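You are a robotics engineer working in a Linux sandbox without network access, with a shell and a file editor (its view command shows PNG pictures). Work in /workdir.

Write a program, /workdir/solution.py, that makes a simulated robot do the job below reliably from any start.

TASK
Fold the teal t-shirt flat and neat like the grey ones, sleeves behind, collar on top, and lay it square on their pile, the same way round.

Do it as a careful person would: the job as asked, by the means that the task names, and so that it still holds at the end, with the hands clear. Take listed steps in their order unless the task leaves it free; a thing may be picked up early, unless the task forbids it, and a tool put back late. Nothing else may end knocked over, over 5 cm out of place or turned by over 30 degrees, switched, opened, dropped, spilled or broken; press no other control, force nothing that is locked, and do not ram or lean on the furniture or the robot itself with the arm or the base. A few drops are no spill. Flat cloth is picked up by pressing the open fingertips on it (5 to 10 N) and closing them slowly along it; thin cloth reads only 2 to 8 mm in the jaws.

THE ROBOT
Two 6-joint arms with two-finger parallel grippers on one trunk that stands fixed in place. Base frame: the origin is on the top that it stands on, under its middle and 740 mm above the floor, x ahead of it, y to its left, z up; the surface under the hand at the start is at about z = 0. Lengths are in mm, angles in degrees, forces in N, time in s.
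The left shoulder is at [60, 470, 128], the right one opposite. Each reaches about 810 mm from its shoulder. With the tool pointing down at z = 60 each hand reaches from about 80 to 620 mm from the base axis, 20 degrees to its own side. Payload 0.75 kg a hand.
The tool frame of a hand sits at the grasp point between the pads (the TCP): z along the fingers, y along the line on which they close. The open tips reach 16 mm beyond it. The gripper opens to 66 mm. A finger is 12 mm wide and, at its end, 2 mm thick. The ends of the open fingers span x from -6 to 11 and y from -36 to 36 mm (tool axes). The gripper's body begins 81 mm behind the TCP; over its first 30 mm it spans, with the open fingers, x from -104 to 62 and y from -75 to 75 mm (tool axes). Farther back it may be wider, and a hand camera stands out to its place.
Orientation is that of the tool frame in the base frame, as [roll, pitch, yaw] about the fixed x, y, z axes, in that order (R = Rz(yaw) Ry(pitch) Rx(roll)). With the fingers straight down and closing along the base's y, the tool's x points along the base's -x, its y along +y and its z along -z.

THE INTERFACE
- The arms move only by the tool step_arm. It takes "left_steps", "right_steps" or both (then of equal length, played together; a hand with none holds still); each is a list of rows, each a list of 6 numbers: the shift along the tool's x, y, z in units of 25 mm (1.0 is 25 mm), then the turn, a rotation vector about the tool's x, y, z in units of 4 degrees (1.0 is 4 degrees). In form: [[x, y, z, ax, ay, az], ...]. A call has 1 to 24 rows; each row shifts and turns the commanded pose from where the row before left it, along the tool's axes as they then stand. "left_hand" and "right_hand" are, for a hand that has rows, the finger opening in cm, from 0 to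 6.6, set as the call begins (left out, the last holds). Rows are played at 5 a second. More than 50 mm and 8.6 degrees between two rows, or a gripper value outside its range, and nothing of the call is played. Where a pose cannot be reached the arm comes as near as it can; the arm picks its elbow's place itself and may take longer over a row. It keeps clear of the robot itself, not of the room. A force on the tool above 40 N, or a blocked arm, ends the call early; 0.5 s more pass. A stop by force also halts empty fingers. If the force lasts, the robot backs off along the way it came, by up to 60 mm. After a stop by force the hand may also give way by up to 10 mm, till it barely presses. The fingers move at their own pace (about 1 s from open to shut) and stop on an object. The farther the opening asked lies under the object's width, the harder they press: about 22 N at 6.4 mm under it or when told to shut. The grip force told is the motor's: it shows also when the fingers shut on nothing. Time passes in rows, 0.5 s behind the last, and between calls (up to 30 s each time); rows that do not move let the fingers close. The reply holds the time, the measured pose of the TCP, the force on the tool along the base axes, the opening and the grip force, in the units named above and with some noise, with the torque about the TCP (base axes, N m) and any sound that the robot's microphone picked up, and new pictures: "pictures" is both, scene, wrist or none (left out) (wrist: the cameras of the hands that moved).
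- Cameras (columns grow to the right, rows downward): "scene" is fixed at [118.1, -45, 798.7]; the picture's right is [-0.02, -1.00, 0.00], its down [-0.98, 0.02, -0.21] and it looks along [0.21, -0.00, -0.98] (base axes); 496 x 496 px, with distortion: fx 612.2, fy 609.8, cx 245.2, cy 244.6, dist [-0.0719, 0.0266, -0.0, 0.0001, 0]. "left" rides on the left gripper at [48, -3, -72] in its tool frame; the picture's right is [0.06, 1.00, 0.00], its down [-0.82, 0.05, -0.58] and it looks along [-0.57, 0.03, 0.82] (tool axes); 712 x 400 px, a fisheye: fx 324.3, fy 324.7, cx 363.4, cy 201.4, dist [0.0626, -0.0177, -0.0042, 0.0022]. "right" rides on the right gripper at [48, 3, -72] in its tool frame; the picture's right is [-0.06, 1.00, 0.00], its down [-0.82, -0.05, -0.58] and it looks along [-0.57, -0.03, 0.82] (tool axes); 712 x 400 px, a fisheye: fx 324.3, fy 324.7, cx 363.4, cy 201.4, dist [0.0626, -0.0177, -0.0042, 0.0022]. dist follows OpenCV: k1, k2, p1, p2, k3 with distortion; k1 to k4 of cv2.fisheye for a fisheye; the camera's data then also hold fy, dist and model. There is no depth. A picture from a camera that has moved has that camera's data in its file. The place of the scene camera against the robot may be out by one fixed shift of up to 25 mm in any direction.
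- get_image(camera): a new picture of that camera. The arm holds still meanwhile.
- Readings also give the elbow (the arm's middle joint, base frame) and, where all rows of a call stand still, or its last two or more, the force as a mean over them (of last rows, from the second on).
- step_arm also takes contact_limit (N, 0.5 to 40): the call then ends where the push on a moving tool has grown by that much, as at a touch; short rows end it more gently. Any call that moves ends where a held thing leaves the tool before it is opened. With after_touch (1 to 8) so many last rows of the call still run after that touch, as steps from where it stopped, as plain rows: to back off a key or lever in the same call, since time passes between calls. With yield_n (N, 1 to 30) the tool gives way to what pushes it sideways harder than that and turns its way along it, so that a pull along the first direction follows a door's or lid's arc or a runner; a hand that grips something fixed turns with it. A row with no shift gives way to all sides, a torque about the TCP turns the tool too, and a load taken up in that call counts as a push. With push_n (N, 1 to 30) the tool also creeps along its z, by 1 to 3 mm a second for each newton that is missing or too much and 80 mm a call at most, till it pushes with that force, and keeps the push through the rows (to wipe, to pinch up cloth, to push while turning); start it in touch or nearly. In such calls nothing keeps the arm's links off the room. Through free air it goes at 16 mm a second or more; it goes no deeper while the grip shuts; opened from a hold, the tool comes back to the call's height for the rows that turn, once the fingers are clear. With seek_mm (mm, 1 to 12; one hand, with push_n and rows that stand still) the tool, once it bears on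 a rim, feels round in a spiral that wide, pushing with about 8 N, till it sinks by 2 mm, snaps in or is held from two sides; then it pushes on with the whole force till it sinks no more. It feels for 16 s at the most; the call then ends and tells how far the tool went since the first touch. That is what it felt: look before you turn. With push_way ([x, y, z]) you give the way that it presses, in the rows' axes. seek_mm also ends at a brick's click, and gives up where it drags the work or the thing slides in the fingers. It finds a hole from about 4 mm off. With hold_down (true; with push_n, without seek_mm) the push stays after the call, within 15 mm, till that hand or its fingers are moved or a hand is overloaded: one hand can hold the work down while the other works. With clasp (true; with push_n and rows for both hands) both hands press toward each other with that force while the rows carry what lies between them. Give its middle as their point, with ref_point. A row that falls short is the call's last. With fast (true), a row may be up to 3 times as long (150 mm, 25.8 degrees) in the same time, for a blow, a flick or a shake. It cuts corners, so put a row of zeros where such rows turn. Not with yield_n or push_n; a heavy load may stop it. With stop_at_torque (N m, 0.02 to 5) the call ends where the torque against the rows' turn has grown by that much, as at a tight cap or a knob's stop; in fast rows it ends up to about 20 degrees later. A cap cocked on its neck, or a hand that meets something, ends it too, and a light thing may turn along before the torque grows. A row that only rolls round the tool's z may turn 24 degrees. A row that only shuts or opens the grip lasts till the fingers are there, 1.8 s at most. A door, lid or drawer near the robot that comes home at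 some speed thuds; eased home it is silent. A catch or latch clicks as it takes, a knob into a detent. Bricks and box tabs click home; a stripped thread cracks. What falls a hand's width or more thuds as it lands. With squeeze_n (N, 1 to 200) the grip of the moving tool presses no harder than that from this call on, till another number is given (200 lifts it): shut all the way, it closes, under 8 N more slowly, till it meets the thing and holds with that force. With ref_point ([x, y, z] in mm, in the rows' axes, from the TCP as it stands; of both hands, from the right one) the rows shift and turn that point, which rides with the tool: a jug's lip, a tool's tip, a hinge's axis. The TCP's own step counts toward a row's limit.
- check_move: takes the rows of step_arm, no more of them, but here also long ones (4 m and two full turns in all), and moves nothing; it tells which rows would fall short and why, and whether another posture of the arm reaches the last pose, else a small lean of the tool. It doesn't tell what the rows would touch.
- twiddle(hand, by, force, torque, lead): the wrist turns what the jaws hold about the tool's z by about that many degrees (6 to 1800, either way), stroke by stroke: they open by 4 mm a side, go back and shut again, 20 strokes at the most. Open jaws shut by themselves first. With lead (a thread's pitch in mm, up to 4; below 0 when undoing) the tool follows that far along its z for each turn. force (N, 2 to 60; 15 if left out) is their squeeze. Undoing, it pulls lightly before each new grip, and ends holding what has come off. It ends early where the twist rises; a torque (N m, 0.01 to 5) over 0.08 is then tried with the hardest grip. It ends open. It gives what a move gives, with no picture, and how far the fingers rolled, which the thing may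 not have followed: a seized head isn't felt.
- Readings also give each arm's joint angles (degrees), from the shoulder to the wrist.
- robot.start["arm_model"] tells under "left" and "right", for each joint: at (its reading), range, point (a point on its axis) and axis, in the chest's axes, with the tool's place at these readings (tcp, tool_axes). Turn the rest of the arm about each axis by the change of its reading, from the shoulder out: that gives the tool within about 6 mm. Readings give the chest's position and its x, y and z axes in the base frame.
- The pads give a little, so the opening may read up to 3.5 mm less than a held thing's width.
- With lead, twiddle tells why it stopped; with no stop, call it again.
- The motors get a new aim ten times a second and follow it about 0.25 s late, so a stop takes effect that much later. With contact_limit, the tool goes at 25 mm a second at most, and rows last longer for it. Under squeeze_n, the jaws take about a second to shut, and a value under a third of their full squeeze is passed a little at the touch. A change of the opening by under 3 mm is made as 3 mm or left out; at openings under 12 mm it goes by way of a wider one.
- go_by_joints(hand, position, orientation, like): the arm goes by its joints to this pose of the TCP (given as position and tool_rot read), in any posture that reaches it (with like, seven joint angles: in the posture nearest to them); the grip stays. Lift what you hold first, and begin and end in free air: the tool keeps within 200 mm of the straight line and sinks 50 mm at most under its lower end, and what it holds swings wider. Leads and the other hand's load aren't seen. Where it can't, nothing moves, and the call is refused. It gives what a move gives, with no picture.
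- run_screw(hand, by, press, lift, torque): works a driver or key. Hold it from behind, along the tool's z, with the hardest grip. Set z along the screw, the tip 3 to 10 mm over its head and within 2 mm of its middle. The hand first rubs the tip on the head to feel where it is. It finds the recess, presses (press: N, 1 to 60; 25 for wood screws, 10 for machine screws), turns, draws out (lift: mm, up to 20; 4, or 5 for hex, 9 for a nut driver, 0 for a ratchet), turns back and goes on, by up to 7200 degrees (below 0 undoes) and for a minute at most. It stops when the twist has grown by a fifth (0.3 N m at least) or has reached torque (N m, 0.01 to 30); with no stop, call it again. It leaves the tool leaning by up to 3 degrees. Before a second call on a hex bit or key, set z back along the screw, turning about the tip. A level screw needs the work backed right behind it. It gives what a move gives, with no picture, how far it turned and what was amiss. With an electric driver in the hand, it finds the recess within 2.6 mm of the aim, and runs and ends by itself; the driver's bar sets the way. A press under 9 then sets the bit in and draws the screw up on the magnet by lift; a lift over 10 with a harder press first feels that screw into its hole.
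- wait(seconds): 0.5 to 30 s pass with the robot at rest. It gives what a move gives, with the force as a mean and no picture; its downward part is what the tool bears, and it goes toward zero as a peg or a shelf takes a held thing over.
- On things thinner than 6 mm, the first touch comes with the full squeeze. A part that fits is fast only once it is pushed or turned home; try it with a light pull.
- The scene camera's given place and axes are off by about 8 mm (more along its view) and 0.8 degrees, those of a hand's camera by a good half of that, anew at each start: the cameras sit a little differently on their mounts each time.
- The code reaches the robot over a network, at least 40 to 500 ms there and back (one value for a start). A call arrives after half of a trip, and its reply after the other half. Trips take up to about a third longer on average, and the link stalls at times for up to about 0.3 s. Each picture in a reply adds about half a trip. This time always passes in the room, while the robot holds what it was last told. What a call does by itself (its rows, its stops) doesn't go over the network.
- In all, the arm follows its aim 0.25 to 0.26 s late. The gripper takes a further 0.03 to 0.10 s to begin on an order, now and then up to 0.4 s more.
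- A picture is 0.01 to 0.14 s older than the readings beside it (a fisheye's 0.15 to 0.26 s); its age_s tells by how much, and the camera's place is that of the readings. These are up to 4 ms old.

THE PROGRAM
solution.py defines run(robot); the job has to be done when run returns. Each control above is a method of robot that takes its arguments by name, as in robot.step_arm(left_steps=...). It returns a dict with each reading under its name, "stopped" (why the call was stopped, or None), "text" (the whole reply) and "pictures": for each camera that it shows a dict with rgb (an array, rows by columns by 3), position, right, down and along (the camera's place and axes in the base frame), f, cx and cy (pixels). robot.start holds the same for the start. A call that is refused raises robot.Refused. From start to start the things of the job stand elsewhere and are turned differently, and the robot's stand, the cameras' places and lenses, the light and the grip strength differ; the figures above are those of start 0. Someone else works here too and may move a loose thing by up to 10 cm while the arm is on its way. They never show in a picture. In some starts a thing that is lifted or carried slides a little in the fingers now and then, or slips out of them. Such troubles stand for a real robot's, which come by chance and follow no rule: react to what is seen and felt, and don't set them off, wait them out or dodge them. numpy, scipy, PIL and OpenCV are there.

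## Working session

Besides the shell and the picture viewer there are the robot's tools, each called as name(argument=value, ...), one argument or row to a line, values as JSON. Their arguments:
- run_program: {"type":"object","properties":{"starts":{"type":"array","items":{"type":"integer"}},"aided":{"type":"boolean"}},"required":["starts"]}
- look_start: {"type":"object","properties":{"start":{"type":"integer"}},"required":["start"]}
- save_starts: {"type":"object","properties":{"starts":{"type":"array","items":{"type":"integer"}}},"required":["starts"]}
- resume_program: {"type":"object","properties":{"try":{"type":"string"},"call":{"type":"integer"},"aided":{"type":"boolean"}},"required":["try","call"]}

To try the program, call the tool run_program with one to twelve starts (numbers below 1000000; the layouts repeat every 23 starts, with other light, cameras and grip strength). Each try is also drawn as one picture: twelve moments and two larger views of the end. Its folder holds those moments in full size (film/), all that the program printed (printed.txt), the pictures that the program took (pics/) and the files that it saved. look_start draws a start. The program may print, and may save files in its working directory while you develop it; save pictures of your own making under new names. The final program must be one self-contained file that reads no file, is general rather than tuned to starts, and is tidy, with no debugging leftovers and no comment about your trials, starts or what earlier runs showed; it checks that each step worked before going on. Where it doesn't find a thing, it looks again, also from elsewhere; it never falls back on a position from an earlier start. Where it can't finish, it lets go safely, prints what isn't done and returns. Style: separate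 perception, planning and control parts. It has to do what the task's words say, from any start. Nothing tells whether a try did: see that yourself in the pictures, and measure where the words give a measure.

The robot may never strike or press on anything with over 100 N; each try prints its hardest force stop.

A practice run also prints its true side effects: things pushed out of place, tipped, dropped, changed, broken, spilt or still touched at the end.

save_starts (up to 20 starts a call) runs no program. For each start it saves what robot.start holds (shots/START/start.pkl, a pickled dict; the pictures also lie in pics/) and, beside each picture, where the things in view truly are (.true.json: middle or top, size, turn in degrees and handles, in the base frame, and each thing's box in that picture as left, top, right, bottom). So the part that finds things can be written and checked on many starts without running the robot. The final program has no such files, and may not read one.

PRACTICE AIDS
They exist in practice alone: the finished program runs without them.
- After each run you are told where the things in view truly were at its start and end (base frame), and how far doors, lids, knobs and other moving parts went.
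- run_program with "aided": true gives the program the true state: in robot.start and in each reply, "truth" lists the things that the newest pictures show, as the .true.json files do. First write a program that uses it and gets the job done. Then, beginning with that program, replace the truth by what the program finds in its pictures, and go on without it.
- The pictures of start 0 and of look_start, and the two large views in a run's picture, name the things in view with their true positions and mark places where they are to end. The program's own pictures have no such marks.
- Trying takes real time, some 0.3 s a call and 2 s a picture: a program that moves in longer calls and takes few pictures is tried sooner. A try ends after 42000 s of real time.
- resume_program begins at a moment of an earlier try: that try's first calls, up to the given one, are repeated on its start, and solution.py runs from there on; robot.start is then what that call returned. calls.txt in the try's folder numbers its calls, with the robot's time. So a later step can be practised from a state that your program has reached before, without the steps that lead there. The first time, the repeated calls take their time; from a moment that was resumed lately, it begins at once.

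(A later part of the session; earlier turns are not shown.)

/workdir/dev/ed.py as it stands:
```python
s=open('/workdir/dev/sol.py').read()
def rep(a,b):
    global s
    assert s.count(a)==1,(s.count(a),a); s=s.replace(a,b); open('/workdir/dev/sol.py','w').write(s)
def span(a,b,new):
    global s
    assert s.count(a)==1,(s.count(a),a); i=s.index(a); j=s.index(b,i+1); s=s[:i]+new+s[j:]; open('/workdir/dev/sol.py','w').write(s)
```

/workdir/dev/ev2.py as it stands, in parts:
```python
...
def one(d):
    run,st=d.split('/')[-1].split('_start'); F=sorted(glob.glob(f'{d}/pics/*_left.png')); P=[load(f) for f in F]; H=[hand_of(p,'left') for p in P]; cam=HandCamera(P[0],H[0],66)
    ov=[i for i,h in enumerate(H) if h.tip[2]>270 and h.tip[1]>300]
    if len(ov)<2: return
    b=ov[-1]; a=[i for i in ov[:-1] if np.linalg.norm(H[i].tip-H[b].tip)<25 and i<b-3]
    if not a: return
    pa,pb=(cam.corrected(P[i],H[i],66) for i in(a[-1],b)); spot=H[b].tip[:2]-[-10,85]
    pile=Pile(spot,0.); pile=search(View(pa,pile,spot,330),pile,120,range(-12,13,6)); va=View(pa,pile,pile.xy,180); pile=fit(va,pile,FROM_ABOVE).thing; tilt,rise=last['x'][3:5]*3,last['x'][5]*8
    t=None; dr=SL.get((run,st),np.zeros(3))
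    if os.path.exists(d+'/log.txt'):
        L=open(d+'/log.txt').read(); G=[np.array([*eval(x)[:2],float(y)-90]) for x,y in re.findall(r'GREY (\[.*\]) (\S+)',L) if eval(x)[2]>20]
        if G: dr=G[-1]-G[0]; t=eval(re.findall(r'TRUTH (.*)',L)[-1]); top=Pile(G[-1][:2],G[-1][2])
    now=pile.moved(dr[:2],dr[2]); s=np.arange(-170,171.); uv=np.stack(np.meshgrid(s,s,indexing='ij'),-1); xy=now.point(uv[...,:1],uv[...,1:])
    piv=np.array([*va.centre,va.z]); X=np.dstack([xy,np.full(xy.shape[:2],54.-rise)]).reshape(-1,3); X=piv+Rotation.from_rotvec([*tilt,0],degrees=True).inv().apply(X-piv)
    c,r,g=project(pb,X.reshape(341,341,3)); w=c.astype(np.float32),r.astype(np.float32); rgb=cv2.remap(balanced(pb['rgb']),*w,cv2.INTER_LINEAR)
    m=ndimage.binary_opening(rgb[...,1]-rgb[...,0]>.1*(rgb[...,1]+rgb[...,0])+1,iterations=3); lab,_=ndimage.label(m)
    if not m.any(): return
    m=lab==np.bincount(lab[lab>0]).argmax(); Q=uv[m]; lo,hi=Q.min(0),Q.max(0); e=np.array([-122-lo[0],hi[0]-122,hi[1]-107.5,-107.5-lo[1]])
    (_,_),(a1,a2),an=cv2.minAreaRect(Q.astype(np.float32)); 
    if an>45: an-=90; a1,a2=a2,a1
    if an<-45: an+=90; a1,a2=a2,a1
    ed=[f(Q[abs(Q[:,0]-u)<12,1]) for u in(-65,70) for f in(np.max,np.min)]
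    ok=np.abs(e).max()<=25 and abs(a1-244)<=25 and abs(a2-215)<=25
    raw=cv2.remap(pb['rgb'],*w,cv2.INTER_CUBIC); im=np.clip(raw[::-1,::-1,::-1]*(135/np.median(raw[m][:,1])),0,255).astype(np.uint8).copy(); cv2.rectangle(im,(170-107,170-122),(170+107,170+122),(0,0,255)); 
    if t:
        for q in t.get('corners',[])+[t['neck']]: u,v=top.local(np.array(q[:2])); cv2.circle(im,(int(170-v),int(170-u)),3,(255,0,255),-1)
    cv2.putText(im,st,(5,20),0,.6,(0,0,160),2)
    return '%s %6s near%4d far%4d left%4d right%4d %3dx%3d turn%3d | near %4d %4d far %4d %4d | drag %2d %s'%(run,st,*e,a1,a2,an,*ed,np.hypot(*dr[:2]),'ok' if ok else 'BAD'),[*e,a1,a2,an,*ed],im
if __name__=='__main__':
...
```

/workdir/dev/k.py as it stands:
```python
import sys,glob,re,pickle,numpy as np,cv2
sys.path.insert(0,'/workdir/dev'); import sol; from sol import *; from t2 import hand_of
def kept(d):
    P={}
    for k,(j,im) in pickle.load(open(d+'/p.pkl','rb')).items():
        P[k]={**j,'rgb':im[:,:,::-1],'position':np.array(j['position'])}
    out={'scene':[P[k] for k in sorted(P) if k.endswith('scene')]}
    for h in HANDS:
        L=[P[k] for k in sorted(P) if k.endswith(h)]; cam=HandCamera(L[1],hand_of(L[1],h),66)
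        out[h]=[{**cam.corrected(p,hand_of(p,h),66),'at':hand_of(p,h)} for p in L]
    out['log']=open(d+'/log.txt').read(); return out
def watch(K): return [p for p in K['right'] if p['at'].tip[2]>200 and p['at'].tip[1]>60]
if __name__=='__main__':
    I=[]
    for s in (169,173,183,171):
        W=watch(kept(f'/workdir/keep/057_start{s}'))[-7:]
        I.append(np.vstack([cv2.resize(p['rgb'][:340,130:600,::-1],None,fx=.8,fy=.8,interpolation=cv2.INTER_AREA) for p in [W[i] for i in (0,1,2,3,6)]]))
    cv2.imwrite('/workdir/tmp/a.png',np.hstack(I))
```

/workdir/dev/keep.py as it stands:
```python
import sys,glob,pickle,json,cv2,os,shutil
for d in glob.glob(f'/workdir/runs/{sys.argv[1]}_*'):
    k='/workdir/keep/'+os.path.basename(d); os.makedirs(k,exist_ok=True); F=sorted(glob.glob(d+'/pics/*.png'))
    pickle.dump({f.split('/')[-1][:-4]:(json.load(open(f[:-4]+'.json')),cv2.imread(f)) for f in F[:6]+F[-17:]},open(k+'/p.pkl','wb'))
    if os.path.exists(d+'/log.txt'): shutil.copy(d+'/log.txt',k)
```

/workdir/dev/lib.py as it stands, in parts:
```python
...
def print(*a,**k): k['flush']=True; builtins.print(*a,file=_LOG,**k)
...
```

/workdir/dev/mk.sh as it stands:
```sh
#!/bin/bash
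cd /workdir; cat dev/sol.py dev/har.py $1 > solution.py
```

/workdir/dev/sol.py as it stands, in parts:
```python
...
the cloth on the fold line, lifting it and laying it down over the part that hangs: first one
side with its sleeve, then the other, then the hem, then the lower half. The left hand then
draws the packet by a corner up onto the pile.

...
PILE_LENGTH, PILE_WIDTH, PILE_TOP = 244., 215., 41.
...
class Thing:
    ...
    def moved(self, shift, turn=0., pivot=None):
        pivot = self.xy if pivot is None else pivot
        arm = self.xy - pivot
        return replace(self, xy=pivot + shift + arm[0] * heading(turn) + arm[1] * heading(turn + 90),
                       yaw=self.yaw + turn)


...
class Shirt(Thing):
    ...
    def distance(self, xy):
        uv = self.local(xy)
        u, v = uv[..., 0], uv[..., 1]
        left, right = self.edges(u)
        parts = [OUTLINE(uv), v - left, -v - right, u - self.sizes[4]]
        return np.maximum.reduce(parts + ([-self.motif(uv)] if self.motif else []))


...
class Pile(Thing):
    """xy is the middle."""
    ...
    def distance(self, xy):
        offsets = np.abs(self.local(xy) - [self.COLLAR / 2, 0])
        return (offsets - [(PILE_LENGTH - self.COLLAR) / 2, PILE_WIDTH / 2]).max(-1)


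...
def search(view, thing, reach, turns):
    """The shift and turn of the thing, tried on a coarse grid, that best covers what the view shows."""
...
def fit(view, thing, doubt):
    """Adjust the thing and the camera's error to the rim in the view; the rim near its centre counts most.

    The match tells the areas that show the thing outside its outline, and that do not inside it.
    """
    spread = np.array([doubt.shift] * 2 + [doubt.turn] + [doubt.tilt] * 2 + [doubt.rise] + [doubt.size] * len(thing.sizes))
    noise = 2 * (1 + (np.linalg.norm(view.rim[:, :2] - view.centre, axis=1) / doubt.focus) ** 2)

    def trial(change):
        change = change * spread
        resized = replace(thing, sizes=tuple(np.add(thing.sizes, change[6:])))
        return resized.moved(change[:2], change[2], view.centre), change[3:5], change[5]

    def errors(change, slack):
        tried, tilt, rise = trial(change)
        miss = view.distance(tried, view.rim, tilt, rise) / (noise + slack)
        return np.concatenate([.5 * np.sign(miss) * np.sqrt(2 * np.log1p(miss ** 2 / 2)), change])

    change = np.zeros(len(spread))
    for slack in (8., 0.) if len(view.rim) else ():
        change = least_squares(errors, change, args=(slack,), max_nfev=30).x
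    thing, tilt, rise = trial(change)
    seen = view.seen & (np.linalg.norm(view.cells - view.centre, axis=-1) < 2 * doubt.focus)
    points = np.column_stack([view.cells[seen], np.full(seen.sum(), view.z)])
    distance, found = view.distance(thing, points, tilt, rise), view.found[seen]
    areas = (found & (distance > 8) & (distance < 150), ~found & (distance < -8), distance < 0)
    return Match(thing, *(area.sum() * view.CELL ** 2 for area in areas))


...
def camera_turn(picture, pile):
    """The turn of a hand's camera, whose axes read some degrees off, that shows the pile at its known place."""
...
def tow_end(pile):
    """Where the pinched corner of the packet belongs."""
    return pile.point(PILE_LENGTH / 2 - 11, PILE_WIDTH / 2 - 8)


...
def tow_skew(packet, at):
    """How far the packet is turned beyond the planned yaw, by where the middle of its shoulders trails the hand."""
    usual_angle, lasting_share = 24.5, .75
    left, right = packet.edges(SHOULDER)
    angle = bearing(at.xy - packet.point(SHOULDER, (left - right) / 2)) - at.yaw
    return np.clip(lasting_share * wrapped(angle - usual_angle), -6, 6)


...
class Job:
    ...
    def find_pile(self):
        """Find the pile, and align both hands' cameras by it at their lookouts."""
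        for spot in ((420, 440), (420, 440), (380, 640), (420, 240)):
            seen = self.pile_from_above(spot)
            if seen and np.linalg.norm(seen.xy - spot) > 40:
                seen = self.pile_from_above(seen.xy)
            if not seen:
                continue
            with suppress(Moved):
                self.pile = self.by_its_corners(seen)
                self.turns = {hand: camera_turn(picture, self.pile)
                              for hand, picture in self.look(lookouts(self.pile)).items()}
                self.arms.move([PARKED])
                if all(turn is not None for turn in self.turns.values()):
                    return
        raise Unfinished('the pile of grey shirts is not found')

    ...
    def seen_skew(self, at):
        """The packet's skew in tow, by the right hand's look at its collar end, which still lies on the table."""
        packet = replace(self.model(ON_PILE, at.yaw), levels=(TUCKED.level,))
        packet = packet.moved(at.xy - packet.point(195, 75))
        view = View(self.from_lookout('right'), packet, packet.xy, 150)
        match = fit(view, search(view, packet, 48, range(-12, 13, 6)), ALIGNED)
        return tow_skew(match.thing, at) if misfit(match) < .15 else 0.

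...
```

View /workdir/tmp/a.png

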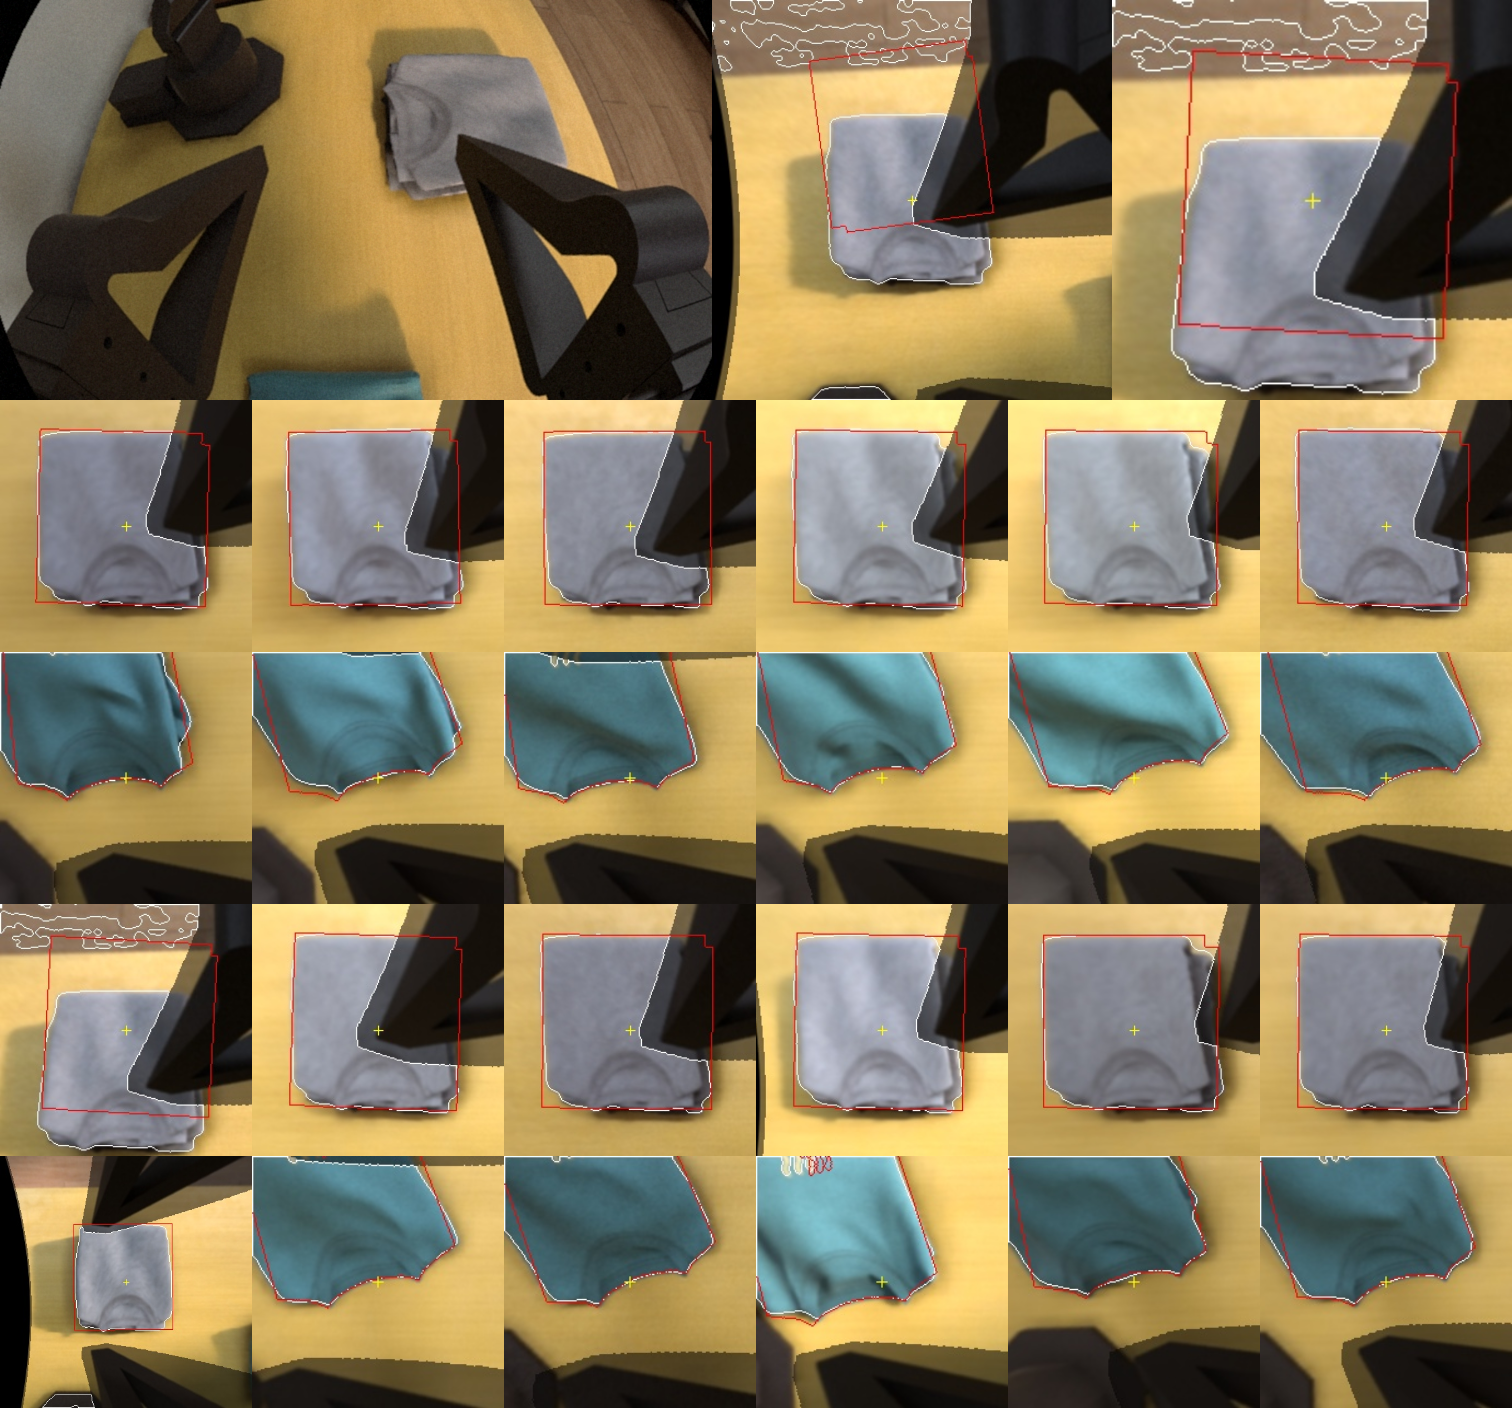

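```bash
cd /workdir && PYTHONPATH=dev python3 - <<'E'
from ed import *
rep('''    noise = 2 * (1 + (np.linalg.norm(view.rim[:, :2] - view.centre, axis=1) / doubt.focus) ** 2)
''','''    rim = view.rim[view.distance(thing, view.rim) < thing.SURROUND]
    noise = 2 * (1 + (np.linalg.norm(rim[:, :2] - view.centre, axis=1) / doubt.focus) ** 2)
''')
rep("view.distance(tried, view.rim, tilt, rise)","view.distance(tried, rim, tilt, rise)")
rep("if len(view.rim) else ()","if len(rim) else ()")
rep("""    areas = (found & (distance > 8) & (distance < 150), ~found & (distance < -8), distance < 0)""","""    areas = (found & (distance > 8) & (distance < min(150, thing.SURROUND)), ~found & (distance < -8), distance < 0)""")
rep("PILE_LENGTH / 2 - 11, PILE_WIDTH / 2 - 8","PILE_LENGTH / 2 - 15, PILE_WIDTH / 2 - 8")
rep("usual_angle, lasting_share = 24.5, .75","usual_angle, lasting_share = 24., .75")
rep("if all(turn is not None for turn in self.turns.values()):","if self.turns['left'] is not None:")
rep('''which still lies on the table."""
''','''which still lies on the table."""
        if self.turns['right'] is None:
            return 0.
''')
E
sed -i 's/and i<b-3\]/and i<b-1]/' dev/ev2.py
python3 - <<'E'
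s=open('/workdir/dev/ev2.py').read()
s=s.replace("now=pile.moved(dr[:2],dr[2])","now=pile.moved(dr[:2]+[3,-2],dr[2])")
s=s.replace("    ok=np.abs(e)","""    fill=ndimage.binary_fill_holes(m); U=s[(s>lo[0]+40)&(s<lo[0]+215)]; ED=np.array([[Q[Q[:,0]==u,1].max(),-Q[Q[:,0]==u,1].min()] for u in U]); sl=np.polyfit(U,(ED[:,0]-ED[:,1])/2,1)[0]; ED=ED-np.outer(U*sl,[1,-1]); po=ED.max(0)-np.median(ED,0)
    ok=po.max()<=15 and np.abs(e)""")
s=s.replace("| drag %2d %s'%(run,st,*e,a1,a2,an,*ed,","| out %2d %2d | drag %2d %s'%(run,st,*e,a1,a2,an,*ed,*po,").replace("[*e,a1,a2,an,*ed],im","[*e,a1,a2,an,*ed,*po],im")
open('/workdir/dev/ev2.py','w').write(s)
E
cd dev; python3 - <<'E'
from k import *
for d in sorted(glob.glob('/workdir/keep/058_*')):
    K=kept(d); m=re.search(r'PILE (\[.*?\]) (\S+)',K['log']); pile=Pile(np.array(eval(m[1])),float(m[2])) if m else Pile(np.array([423,348.]),0.)
    W=watch(K); print(d[-3:],camera_turn(W[0],pile).as_rotvec(degrees=True).round(1))
p={**W[0],'rgb':W[0]['rgb']*0+np.uint8([150,125,65])}; print(camera_turn(p,pile))
E
cd ..; python3 dev/ev2.py 056 057 058 | cut -c1-130; python3 dev/ev2.py 058 | tail -2
```

```text
185 [-2.5 -1.6  1.7]
187 [-4.3 -2.3  2.5]
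189 [0.5 0.6 0.4]
192 [ 1.7  0.1 -1.5]
193 [-1.3 -1.8  1.4]
194 [-2.4  0.2  0.3]
196 [-0.2 -1.   0.1]
198 [ 2.3  1.5 -1.1]
202 [-1.7 -0.2  1.8]
204 [-2.2 -0.   0.8]
206 [-0.  -4.1  2. ]
207 [-2.1 -2.5  3.9]
None
056    168 near   3 far   2 left  10 right -19 249x204 turn  0 | near  117  -86 far  118  -81 | out  2  4 | drag  0 ok
056    169 near  -2 far  12 left  31 right  -5 251x229 turn -3 | near  139  -91 far  119 -100 | out  3  4 | drag  7 BAD
056    170 near  -6 far  24 left   0 right  16 251x231 turn  4 | near  107 -124 far  106 -106 | out  6  6 | drag  0 ok
056    171 near   3 far   6 left  -3 right  17 253x229 turn  0 | near  101 -125 far  103 -113 | out  2  3 | drag  1 ok
056    172 near   6 far   7 left  -6 right   0 255x209 turn  0 | near  101 -108 far   99  -97 | out  5  4 | drag 21 ok
056    173 near   8 far   1 left  17 right -14 246x211 turn -4 | near  125  -87 far  111  -92 | out  1  2 | drag  2 ok
056    174 near   4 far   6 left  16 right  -8 252x217 turn -4 | near  122  -94 far  105  -96 | out  6  5 | drag  3 ok
056    175 near   7 far   4 left  17 right   0 254x229 turn -2 | near  124 -105 far  116 -108 | out  1  1 | drag  2 ok
056    176 near  10 far   5 left   9 right   0 257x219 turn  1 | near  112 -107 far  114  -97 | out  3  4 | drag 20 ok
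056    177 near   0 far  14 left   3 right   4 253x224 turn  2 | near  111 -112 far  109 -105 | out  4  4 | drag  0 ok
056    179 near  -2 far  12 left  11 right  10 253x236 turn  0 | near  119 -117 far  107 -113 | out  6  3 | drag  6 ok
056    184 near   0 far  11 left  -6 right  31 245x239 turn  3 | near   99 -139 far  100 -119 | out  7  5 | drag  9 BAD
057    161 near   5 far  -6 left   4 right   1 243x221 turn  0 | near  112 -109 far  108 -106 | out  1  3 | drag 10 ok
057    169 near   2 far  10 left  23 right   6 252x226 turn -6 | near  131  -93 far  116 -105 | out  2  5 | drag  1 ok
057    170 near  -4 far  13 left   6 right   8 251x228 turn  3 | near  114 -115 far  109  -97 | out  7  9 | drag  0 ok
057    171 near  10 far  -2 left   0 right  15 253x228 turn  0 | near  105 -123 far  106 -117 | out  2  2 | drag 17 ok
057    173 near   5 far   4 left  17 right -21 247x208 turn -3 | near  125  -83 far  112  -86 | out  3  3 | drag  1 ok
057    174 near  13 far   4 left  11 right   1 249x220 turn -5 | near  119 -100 far  104 -107 | out  3  3 | drag  5 ok
057    175 near  10 far  -1 left  17 right  13 253x246 turn  0 | near  125 -121 far  116 -113 | out  3  5 | drag  1 BAD
057    178 near   5 far   4 left   0 right   0 252x209 turn -1 | near  108 -100 far   95 -105 | out  3  2 | drag  1 ok
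057    179 near   2 far   2 left  11 right   7 247x233 turn  0 | near  118 -114 far  110 -109 | out  4  4 | drag 10 ok
057    181 near   7 far   7 left  12 right   2 248x222 turn -4 | near  120 -102 far  105 -110 | out  2  2 | drag  1 ok
057    183 near   6 far   0 left  16 right -20 249x211 turn  1 | near  124  -87 far  110  -84 | out  5  5 | drag  1 ok
057    184 near   7 far  -5 left  16 right  -3 245x228 turn  0 | near  124 -104 far  114  -99 | out  4  4 | drag  7 ok
058    185 near  -1 far  12 left   3 right   2 251x222 turn  3 | near  111 -110 far  109  -92 | out  7  8 | drag  0 ok
058    187 near   6 far   5 left   3 right   8 253x226 turn  2 | near  111 -113 far  103  -95 | out  7 12 | drag  1 ok
058    189 near  -1 far  22 left   8 right   9 256x234 turn  2 | near  116 -117 far  108 -107 | out  6  6 | drag  1 ok
058    192 near  -5 far  23 left   9 right   0 252x220 turn  3 | near  111 -106 far  113  -94 | out  4  5 | drag  1 ok
058    193 near   7 far   6 left  11 right   3 256x230 turn -2 | near  119 -111 far  106 -108 | out  5  4 | drag  1 ok
058    194 near  12 far   7 left   1 right  17 262x232 turn  0 | near  107 -124 far  108 -114 | out  3  4 | drag 24 ok
058    198 near   2 far  17 left  15 right  14 256x234 turn  3 | near  112 -122 far  120 -106 | out  4  3 | drag  0 ok
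058    202 near   3 far   7 left  -2 right   9 250x223 turn -1 | near  105 -116 far  103 -107 | out  1  5 | drag  1 ok
058    204 near  -2 far  12 left  -4 right  13 253x224 turn  1 | near  103 -120 far   95 -117 | out  4  7 | drag  7 ok
058    206 near  -6 far  26 left   9 right  -2 254x224 turn  4 | near  117 -101 far  110  -91 | out  7  6 | drag  1 BAD
058    207 near   3 far  16 left   2 right   9 259x228 turn  2 | near  109 -115 far  106 -108 | out  4  6 | drag  1 ok
mean [   3.    8.    9.    4.  252.  225.    0.  115. -109.  108. -103.    4.
    5.] 
sd   [ 5.  8.  9. 11.  4.  9.  3.  9. 13.  6. 10.  2.  2.]
    7.] 
sd   [5. 7. 6. 6. 3. 5. 2. 5. 7. 6. 9. 2. 2.]
```

View /workdir/tmp/o.png

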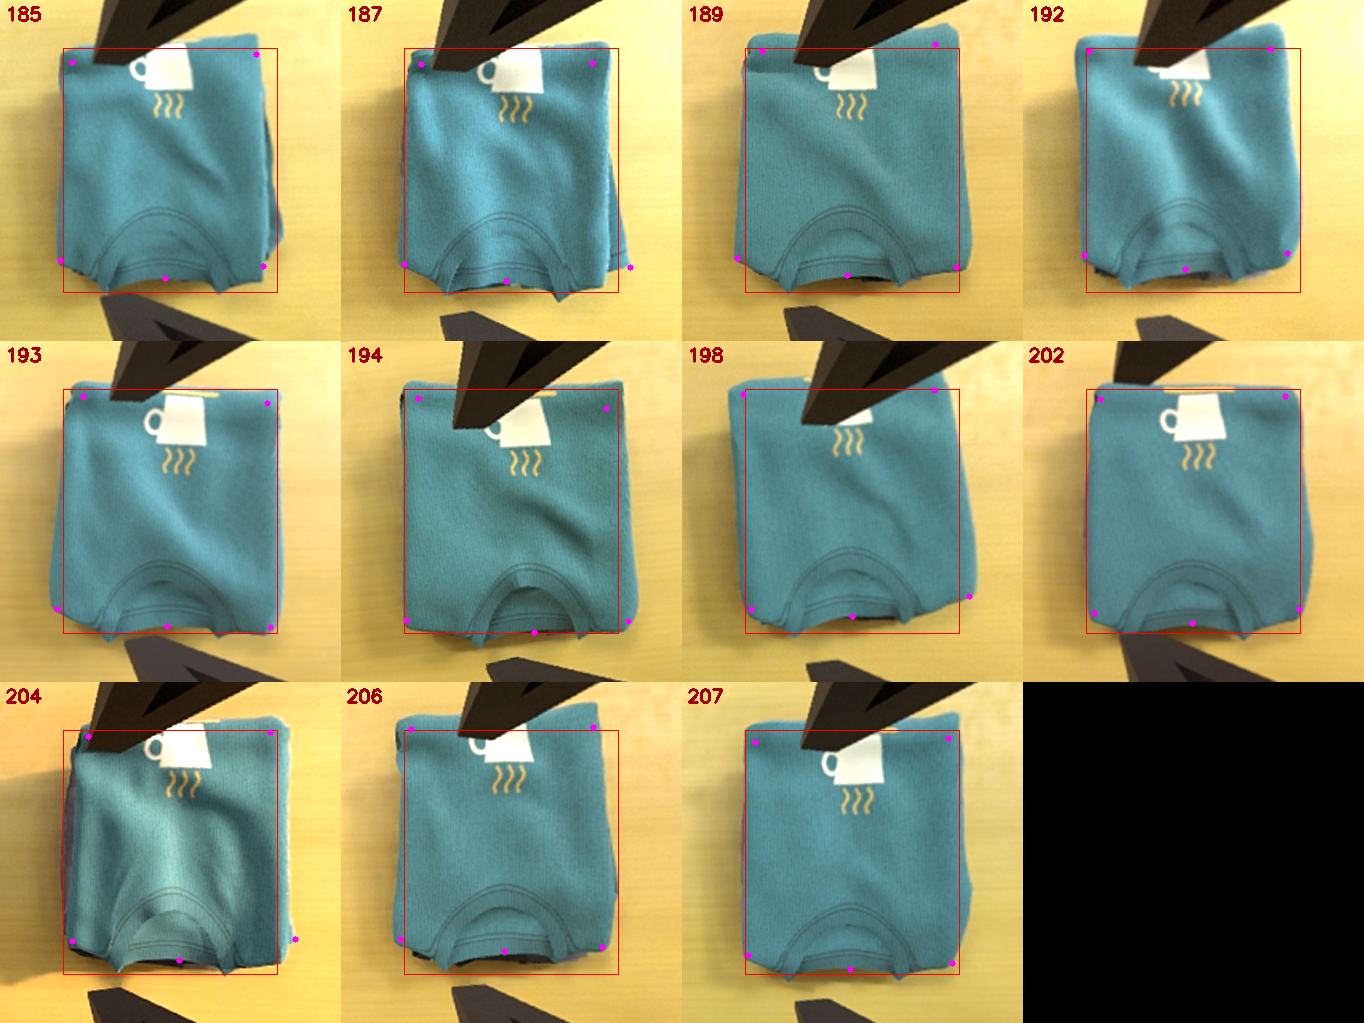

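```bash
cd /workdir && PYTHONPATH=dev python3 - <<'E'
from ed import *
rep("PILE_LENGTH / 2 - 15, PILE_WIDTH / 2 - 8","PILE_LENGTH / 2 - 17, PILE_WIDTH / 2 - 8")
rep('''The left hand then
draws the packet by a corner up onto the pile.''','''The left hand then
draws the packet by a corner up onto the pile, while the right hand's camera watches its course.''')
E
dev/mk.sh; S=22 MISS=.1 python3 dev/fake.py 2>&1 | tail -3; cp dev/sol.py solution.py; cp dev/sol.py dev/sol_059.py; awk 'length>124' solution.py; python3 - <<'E'
import ast,re
s=open('/workdir/solution.py').read(); t=ast.parse(s)
names=[n.name for n in ast.walk(t) if isinstance(n,(ast.FunctionDef,ast.ClassDef))]+[x.id for n in t.body if isinstance(n,ast.Assign) for tg in n.targets for x in ast.walk(tg) if isinstance(x,ast.Name)]
print('unused',[n for n in names if len(re.findall(r'\b'+n+r'\b',s))<2])
E
```

```text
    FIT 45 Shirt xy=[318. 504.] yaw=0.8 sizes=[108, 102, 103, 80, 224] spill=0 lack=0 area=40468 mis=0.000
    OFFSET 8 neck [-110.    2.] yaw 0.1
The shirt is folded and lies on the pile.
            self.seen &= ~ndimage.binary_dilation(ndimage.binary_opening(Shirt.shows_in(self.rgb), iterations=2), iterations=3)
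unused ['run', '__call__']
```

run_program(
  starts=[208,209,210,211,212,213,214,215,216,217,218,219],
)

```text
start 208: the program ran to its end; ended at 199 s after 97 calls; force stops 0; side effects: none; picture: runs/059_start208/film.png
truly, at the start (base frame, mm): teal t-shirt middle [304.0, -76.0, 2.0], its own corners (two of the hem, then the upper outer ends) [[555.0, -270.0, 2.0], [572.0, 95.0, 3.0], [190.0, 204.0, 3.0], [165.0, -344.0, 3.0]], the middle of its top edge [80.0, -65.0, 2.0], 100% lying open; folded grey t-shirt middle [430.0, 408.0, 31.0], turned 91.0 degrees; folded grey t-shirt middle [422.0, 403.0, 10.0], turned 89.0 degrees
truly, at the end (base frame, mm): teal t-shirt middle [436.0, 406.0, 55.0], its own corners (two of the hem, then the upper outer ends) [[383.0, 387.0, 51.0], [378.0, 434.0, 53.0], [389.0, 355.0, 54.0], [401.0, 468.0, 54.0]], the middle of its top edge [324.0, 411.0, 49.0], 25% lying open; folded grey t-shirt middle [435.0, 411.0, 31.0], turned 91.0 degrees; folded grey t-shirt middle [422.0, 403.0, 10.0], turned 89.0 degrees
The shirt is folded and lies on the pile.

start 209: the program ran to its end; ended at 161 s after 95 calls; force stops 0; side effects: none; picture: runs/059_start209/film.png
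truly, at the start (base frame, mm): teal t-shirt middle [300.0, -49.0, 2.0], its own corners (two of the hem, then the upper outer ends) [[602.0, -146.0, 2.0], [495.0, 202.0, 3.0], [98.0, 176.0, 2.0], [260.0, -348.0, 3.0]], the middle of its top edge [86.0, -115.0, 2.0], 100% lying open; folded grey t-shirt middle [430.0, 408.0, 31.0], turned 91.0 degrees; folded grey t-shirt middle [422.0, 403.0, 10.0], turned 89.0 degrees
truly, at the end (base frame, mm): teal t-shirt middle [434.0, 412.0, 55.0], its own corners (two of the hem, then the upper outer ends) [[370.0, 388.0, 59.0], [315.0, 412.0, 52.0], [390.0, 365.0, 52.0], [399.0, 442.0, 54.0]], the middle of its top edge [324.0, 408.0, 53.0], 26% lying open; folded grey t-shirt middle [432.0, 409.0, 31.0], turned 91.0 degrees; folded grey t-shirt middle [422.0, 403.0, 10.0], turned 89.0 degrees
The shirt is folded and lies on the pile.

start 210: the program ran to its end; ended at 198 s after 103 calls; force stops 0; side effects: none; picture: runs/059_start210/film.png
truly, at the start (base frame, mm): teal t-shirt middle [334.0, -75.0, 2.0], its own corners (two of the hem, then the upper outer ends) [[620.0, -213.0, 2.0], [561.0, 147.0, 3.0], [165.0, 176.0, 3.0], [253.0, -366.0, 3.0]], the middle of its top edge [113.0, -111.0, 2.0], 100% lying open; folded grey t-shirt middle [430.0, 408.0, 31.0], turned 91.0 degrees; folded grey t-shirt middle [422.0, 403.0, 10.0], turned 89.0 degrees
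truly, at the end (base frame, mm): teal t-shirt middle [434.0, 406.0, 55.0], its own corners (two of the hem, then the upper outer ends) [[367.0, 370.0, 54.0], [363.0, 414.0, 56.0], [395.0, 351.0, 52.0], [391.0, 472.0, 55.0]], the middle of its top edge [314.0, 408.0, 43.0], 26% lying open; folded grey t-shirt middle [431.0, 408.0, 31.0], turned 91.0 degrees; folded grey t-shirt middle [422.0, 403.0, 10.0], turned 89.0 degrees
The shirt is folded and lies on the pile.

start 211: the program ran to its end; ended at 186 s after 105 calls; force stops 0; side effects: none; picture: runs/059_start211/film.png
truly, at the start (base frame, mm): teal t-shirt middle [327.0, -57.0, 2.0], its own corners (two of the hem, then the upper outer ends) [[592.0, -232.0, 2.0], [581.0, 132.0, 3.0], [193.0, 213.0, 3.0], [208.0, -335.0, 3.0]], the middle of its top edge [103.0, -64.0, 2.0], 100% lying open; folded grey t-shirt middle [430.0, 408.0, 31.0], turned 91.0 degrees; folded grey t-shirt middle [422.0, 403.0, 10.0], turned 89.0 degrees
truly, at the end (base frame, mm): teal t-shirt middle [442.0, 408.0, 55.0], its own corners (two of the hem, then the upper outer ends) [[402.0, 403.0, 59.0], [334.0, 436.0, 52.0], [395.0, 350.0, 57.0], [392.0, 465.0, 54.0]], the middle of its top edge [322.0, 386.0, 43.0], 25% lying open; folded grey t-shirt middle [432.0, 409.0, 31.0], turned 91.0 degrees; folded grey t-shirt middle [422.0, 403.0, 10.0], turned 89.0 degrees
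The shirt is folded and lies on the pile.

start 212: the program ran to its end; ended at 216 s after 104 calls; force stops 0; side effects: none; picture: runs/059_start212/film.png
truly, at the start (base frame, mm): teal t-shirt middle [343.0, -106.0, 2.0], its own corners (two of the hem, then the upper outer ends) [[628.0, -247.0, 2.0], [572.0, 113.0, 3.0], [176.0, 145.0, 3.0], [260.0, -397.0, 3.0]], the middle of its top edge [122.0, -141.0, 2.0], 100% lying open; folded grey t-shirt middle [430.0, 358.0, 31.0], turned 91.0 degrees; folded grey t-shirt middle [422.0, 353.0, 10.0], turned 89.0 degrees
truly, at the end (base frame, mm): teal t-shirt middle [434.0, 366.0, 55.0], its own corners (two of the hem, then the upper outer ends) [[321.0, 345.0, 51.0], [400.0, 400.0, 61.0], [391.0, 318.0, 53.0], [375.0, 399.0, 68.0]], the middle of its top edge [318.0, 381.0, 48.0], 27% lying open; folded grey t-shirt middle [441.0, 366.0, 31.0], turned 89.0 degrees; folded grey t-shirt middle [423.0, 355.0, 10.0], turned 88.0 degrees
The shirt is folded and lies on the pile.

start 213: the program ran to its end; ended at 184 s after 95 calls; force stops 0; side effects: none; picture: runs/059_start213/film.png
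truly, at the start (base frame, mm): teal t-shirt middle [290.0, -62.0, 2.0], its own corners (two of the hem, then the upper outer ends) [[597.0, -145.0, 2.0], [473.0, 198.0, 3.0], [78.0, 153.0, 3.0], [265.0, -363.0, 3.0]], the middle of its top edge [80.0, -138.0, 2.0], 100% lying open; folded grey t-shirt middle [430.0, 408.0, 31.0], turned 91.0 degrees; folded grey t-shirt middle [422.0, 403.0, 10.0], turned 89.0 degrees
truly, at the end (base frame, mm): teal t-shirt middle [439.0, 413.0, 55.0], its own corners (two of the hem, then the upper outer ends) [[407.0, 380.0, 58.0], [323.0, 430.0, 52.0], [399.0, 354.0, 68.0], [403.0, 446.0, 54.0]], the middle of its top edge [321.0, 409.0, 51.0], 25% lying open; folded grey t-shirt middle [435.0, 412.0, 31.0], turned 91.0 degrees; folded grey t-shirt middle [422.0, 404.0, 10.0], turned 89.0 degrees
The shirt is folded and lies on the pile.

start 214: the program ran to its end; ended at 171 s after 103 calls; force stops 0; side effects: none; picture: runs/059_start214/film.png
truly, at the start (base frame, mm): teal t-shirt middle [329.0, -67.0, 2.0], its own corners (two of the hem, then the upper outer ends) [[609.0, -216.0, 2.0], [564.0, 146.0, 3.0], [169.0, 189.0, 3.0], [237.0, -355.0, 3.0]], the middle of its top edge [107.0, -95.0, 2.0], 100% lying open; folded grey t-shirt middle [430.0, 408.0, 31.0], turned 91.0 degrees; folded grey t-shirt middle [422.0, 403.0, 10.0], turned 89.0 degrees
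truly, at the end (base frame, mm): teal t-shirt middle [431.0, 419.0, 54.0], its own corners (two of the hem, then the upper outer ends) [[388.0, 418.0, 53.0], [337.0, 463.0, 51.0], [382.0, 379.0, 57.0], [388.0, 465.0, 54.0]], the middle of its top edge [313.0, 410.0, 44.0], 27% lying open; folded grey t-shirt middle [432.0, 409.0, 31.0], turned 91.0 degrees; folded grey t-shirt middle [422.0, 403.0, 10.0], turned 89.0 degrees
The shirt is folded and lies on the pile.

start 215: the program ran to its end; ended at 174 s after 104 calls; force stops 0; side effects: none; picture: runs/059_start215/film.png
truly, at the start (base frame, mm): teal t-shirt middle [293.0, -80.0, 2.0], its own corners (two of the hem, then the upper outer ends) [[580.0, -216.0, 2.0], [519.0, 143.0, 3.0], [122.0, 170.0, 3.0], [214.0, -371.0, 3.0]], the middle of its top edge [72.0, -117.0, 2.0], 100% lying open; folded grey t-shirt middle [430.0, 408.0, 31.0], turned 91.0 degrees; folded grey t-shirt middle [422.0, 403.0, 10.0], turned 89.0 degrees
truly, at the end (base frame, mm): teal t-shirt middle [445.0, 417.0, 54.0], its own corners (two of the hem, then the upper outer ends) [[372.0, 406.0, 58.0], [345.0, 450.0, 57.0], [408.0, 368.0, 51.0], [408.0, 475.0, 55.0]], the middle of its top edge [328.0, 424.0, 52.0], 26% lying open; folded grey t-shirt middle [431.0, 408.0, 31.0], turned 91.0 degrees; folded grey t-shirt middle [422.0, 403.0, 10.0], turned 89.0 degrees
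The shirt is folded and lies on the pile.

start 216: the program ran to its end; ended at 228 s after 135 calls; force stops 0; side effects: none; picture: runs/059_start216/film.png
truly, at the start (base frame, mm): teal t-shirt middle [307.0, -28.0, 2.0], its own corners (two of the hem, then the upper outer ends) [[571.0, -204.0, 2.0], [562.0, 161.0, 3.0], [173.0, 243.0, 3.0], [187.0, -306.0, 3.0]], the middle of its top edge [83.0, -34.0, 2.0], 100% lying open; folded grey t-shirt middle [430.0, 458.0, 31.0], turned 91.0 degrees; folded grey t-shirt middle [422.0, 453.0, 10.0], turned 89.0 degrees
truly, at the end (base frame, mm): teal t-shirt middle [435.0, 463.0, 53.0], its own corners (two of the hem, then the upper outer ends) [[397.0, 454.0, 51.0], [317.0, 476.0, 53.0], [376.0, 426.0, 58.0], [387.0, 516.0, 55.0]], the middle of its top edge [319.0, 466.0, 56.0], 26% lying open; folded grey t-shirt middle [431.0, 458.0, 31.0], turned 91.0 degrees; folded grey t-shirt middle [422.0, 453.0, 10.0], turned 89.0 degrees
The shirt is folded and lies on the pile.

start 217: the program ran to its end; ended at 211 s after 106 calls; force stops 0; side effects: none; picture: runs/059_start217/film.png
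truly, at the start (base frame, mm): teal t-shirt middle [296.0, -45.0, 2.0], its own corners (two of the hem, then the upper outer ends) [[599.0, -139.0, 2.0], [488.0, 208.0, 3.0], [92.0, 178.0, 2.0], [260.0, -345.0, 3.0]], the middle of its top edge [83.0, -113.0, 2.0], 100% lying open; folded grey t-shirt middle [430.0, 408.0, 31.0], turned 91.0 degrees; folded grey t-shirt middle [422.0, 403.0, 10.0], turned 89.0 degrees
truly, at the end (base frame, mm): teal t-shirt middle [439.0, 415.0, 55.0], its own corners (two of the hem, then the upper outer ends) [[403.0, 372.0, 60.0], [386.0, 472.0, 56.0], [383.0, 387.0, 62.0], [381.0, 463.0, 67.0]], the middle of its top edge [318.0, 416.0, 34.0], 28% lying open; folded grey t-shirt middle [444.0, 419.0, 31.0], turned 89.0 degrees; folded grey t-shirt middle [422.0, 404.0, 10.0], turned 89.0 degrees
The shirt is folded and lies on the pile.

start 218: the program ran to its end; ended at 178 s after 99 calls; force stops 0; side effects: none; picture: runs/059_start218/film.png
truly, at the start (base frame, mm): teal t-shirt middle [319.0, -80.0, 2.0], its own corners (two of the hem, then the upper outer ends) [[572.0, -271.0, 2.0], [585.0, 93.0, 3.0], [202.0, 199.0, 3.0], [183.0, -350.0, 3.0]], the middle of its top edge [95.0, -72.0, 2.0], 100% lying open; folded grey t-shirt middle [430.0, 408.0, 31.0], turned 91.0 degrees; folded grey t-shirt middle [422.0, 403.0, 10.0], turned 89.0 degrees
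truly, at the end (base frame, mm): teal t-shirt middle [422.0, 407.0, 54.0], its own corners (two of the hem, then the upper outer ends) [[316.0, 374.0, 54.0], [361.0, 472.0, 62.0], [364.0, 380.0, 50.0], [379.0, 464.0, 67.0]], the middle of its top edge [302.0, 405.0, 42.0], 28% lying open; folded grey t-shirt middle [431.0, 408.0, 31.0], turned 91.0 degrees; folded grey t-shirt middle [422.0, 403.0, 10.0], turned 89.0 degrees
The shirt is folded and lies on the pile.

start 219: the program ran to its end; ended at 190 s after 106 calls; force stops 0; side effects: none; picture: runs/059_start219/film.png
truly, at the start (base frame, mm): teal t-shirt middle [334.0, -126.0, 2.0], its own corners (two of the hem, then the upper outer ends) [[613.0, -277.0, 2.0], [571.0, 85.0, 3.0], [177.0, 132.0, 3.0], [240.0, -413.0, 3.0]], the middle of its top edge [111.0, -152.0, 2.0], 100% lying open; folded grey t-shirt middle [430.0, 358.0, 31.0], turned 91.0 degrees; folded grey t-shirt middle [422.0, 353.0, 10.0], turned 89.0 degrees
truly, at the end (base frame, mm): teal t-shirt middle [439.0, 364.0, 54.0], its own corners (two of the hem, then the upper outer ends) [[373.0, 344.0, 51.0], [347.0, 391.0, 59.0], [389.0, 320.0, 51.0], [396.0, 416.0, 60.0]], the middle of its top edge [322.0, 369.0, 54.0], 26% lying open; folded grey t-shirt middle [435.0, 361.0, 31.0], turned 91.0 degrees; folded grey t-shirt middle [422.0, 353.0, 10.0], turned 89.0 degrees
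The shirt is folded and lies on the pile.
```

```bash
cd /workdir; python3 dev/keep.py 059; python3 dev/ev2.py 059
```

```text
059    208 near  -1 far   9 left   0 right   0 249x216 turn  3 | near  106 -108 far   98  -96 | out  7  8 | drag  0 ok
059    209 near   1 far  13 left   6 right  -5 249x217 turn  4 | near  114 -102 far  108  -92 | out  6  4 | drag  0 ok
059    210 near   8 far   2 left   1 right   7 254x224 turn  0 | near  107 -115 far  103  -96 | out  8 12 | drag  0 ok
059    211 near  -1 far  11 left   1 right   5 246x209 turn  4 | near   98 -112 far  109  -93 | out  4  3 | drag  0 ok
059    212 near   4 far   7 left  16 right  -4 254x227 turn  0 | near  123 -102 far  119 -101 | out  3  2 | drag  0 ok
059    213 near   4 far  11 left   4 right  -4 259x212 turn  1 | near  108 -103 far  110  -92 | out  4  3 | drag  0 ok
059    214 near   5 far   7 left  15 right  -9 253x221 turn  0 | near  123  -98 far  122  -94 | out  3  1 | drag  0 ok
059    215 near  -4 far  18 left  16 right  -9 255x222 turn  1 | near  121  -94 far  121  -94 | out  3  2 | drag  0 ok
059    216 near   1 far   5 left  16 right  -4 249x226 turn  0 | near  124 -102 far  108 -100 | out  4  6 | drag  0 ok
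059    217 near  -2 far  16 left  19 right  -2 256x227 turn -3 | near  127 -101 far  116 -104 | out  4  3 | drag  0 ok
059    218 near  15 far  -5 left  10 right   5 251x223 turn -2 | near  117 -105 far  105 -108 | out  4  4 | drag  0 ok
059    219 near  -3 far  12 left  14 right  -6 251x222 turn  0 | near  122 -101 far  110  -98 | out  4  2 | drag  0 ok
mean [   2.    9.   10.   -2.  253.  221.    1.  116. -104.  111.  -97.    5.
    5.] 
sd   [5. 6. 7. 6. 3. 6. 3. 9. 6. 7. 5. 2. 3.]
```

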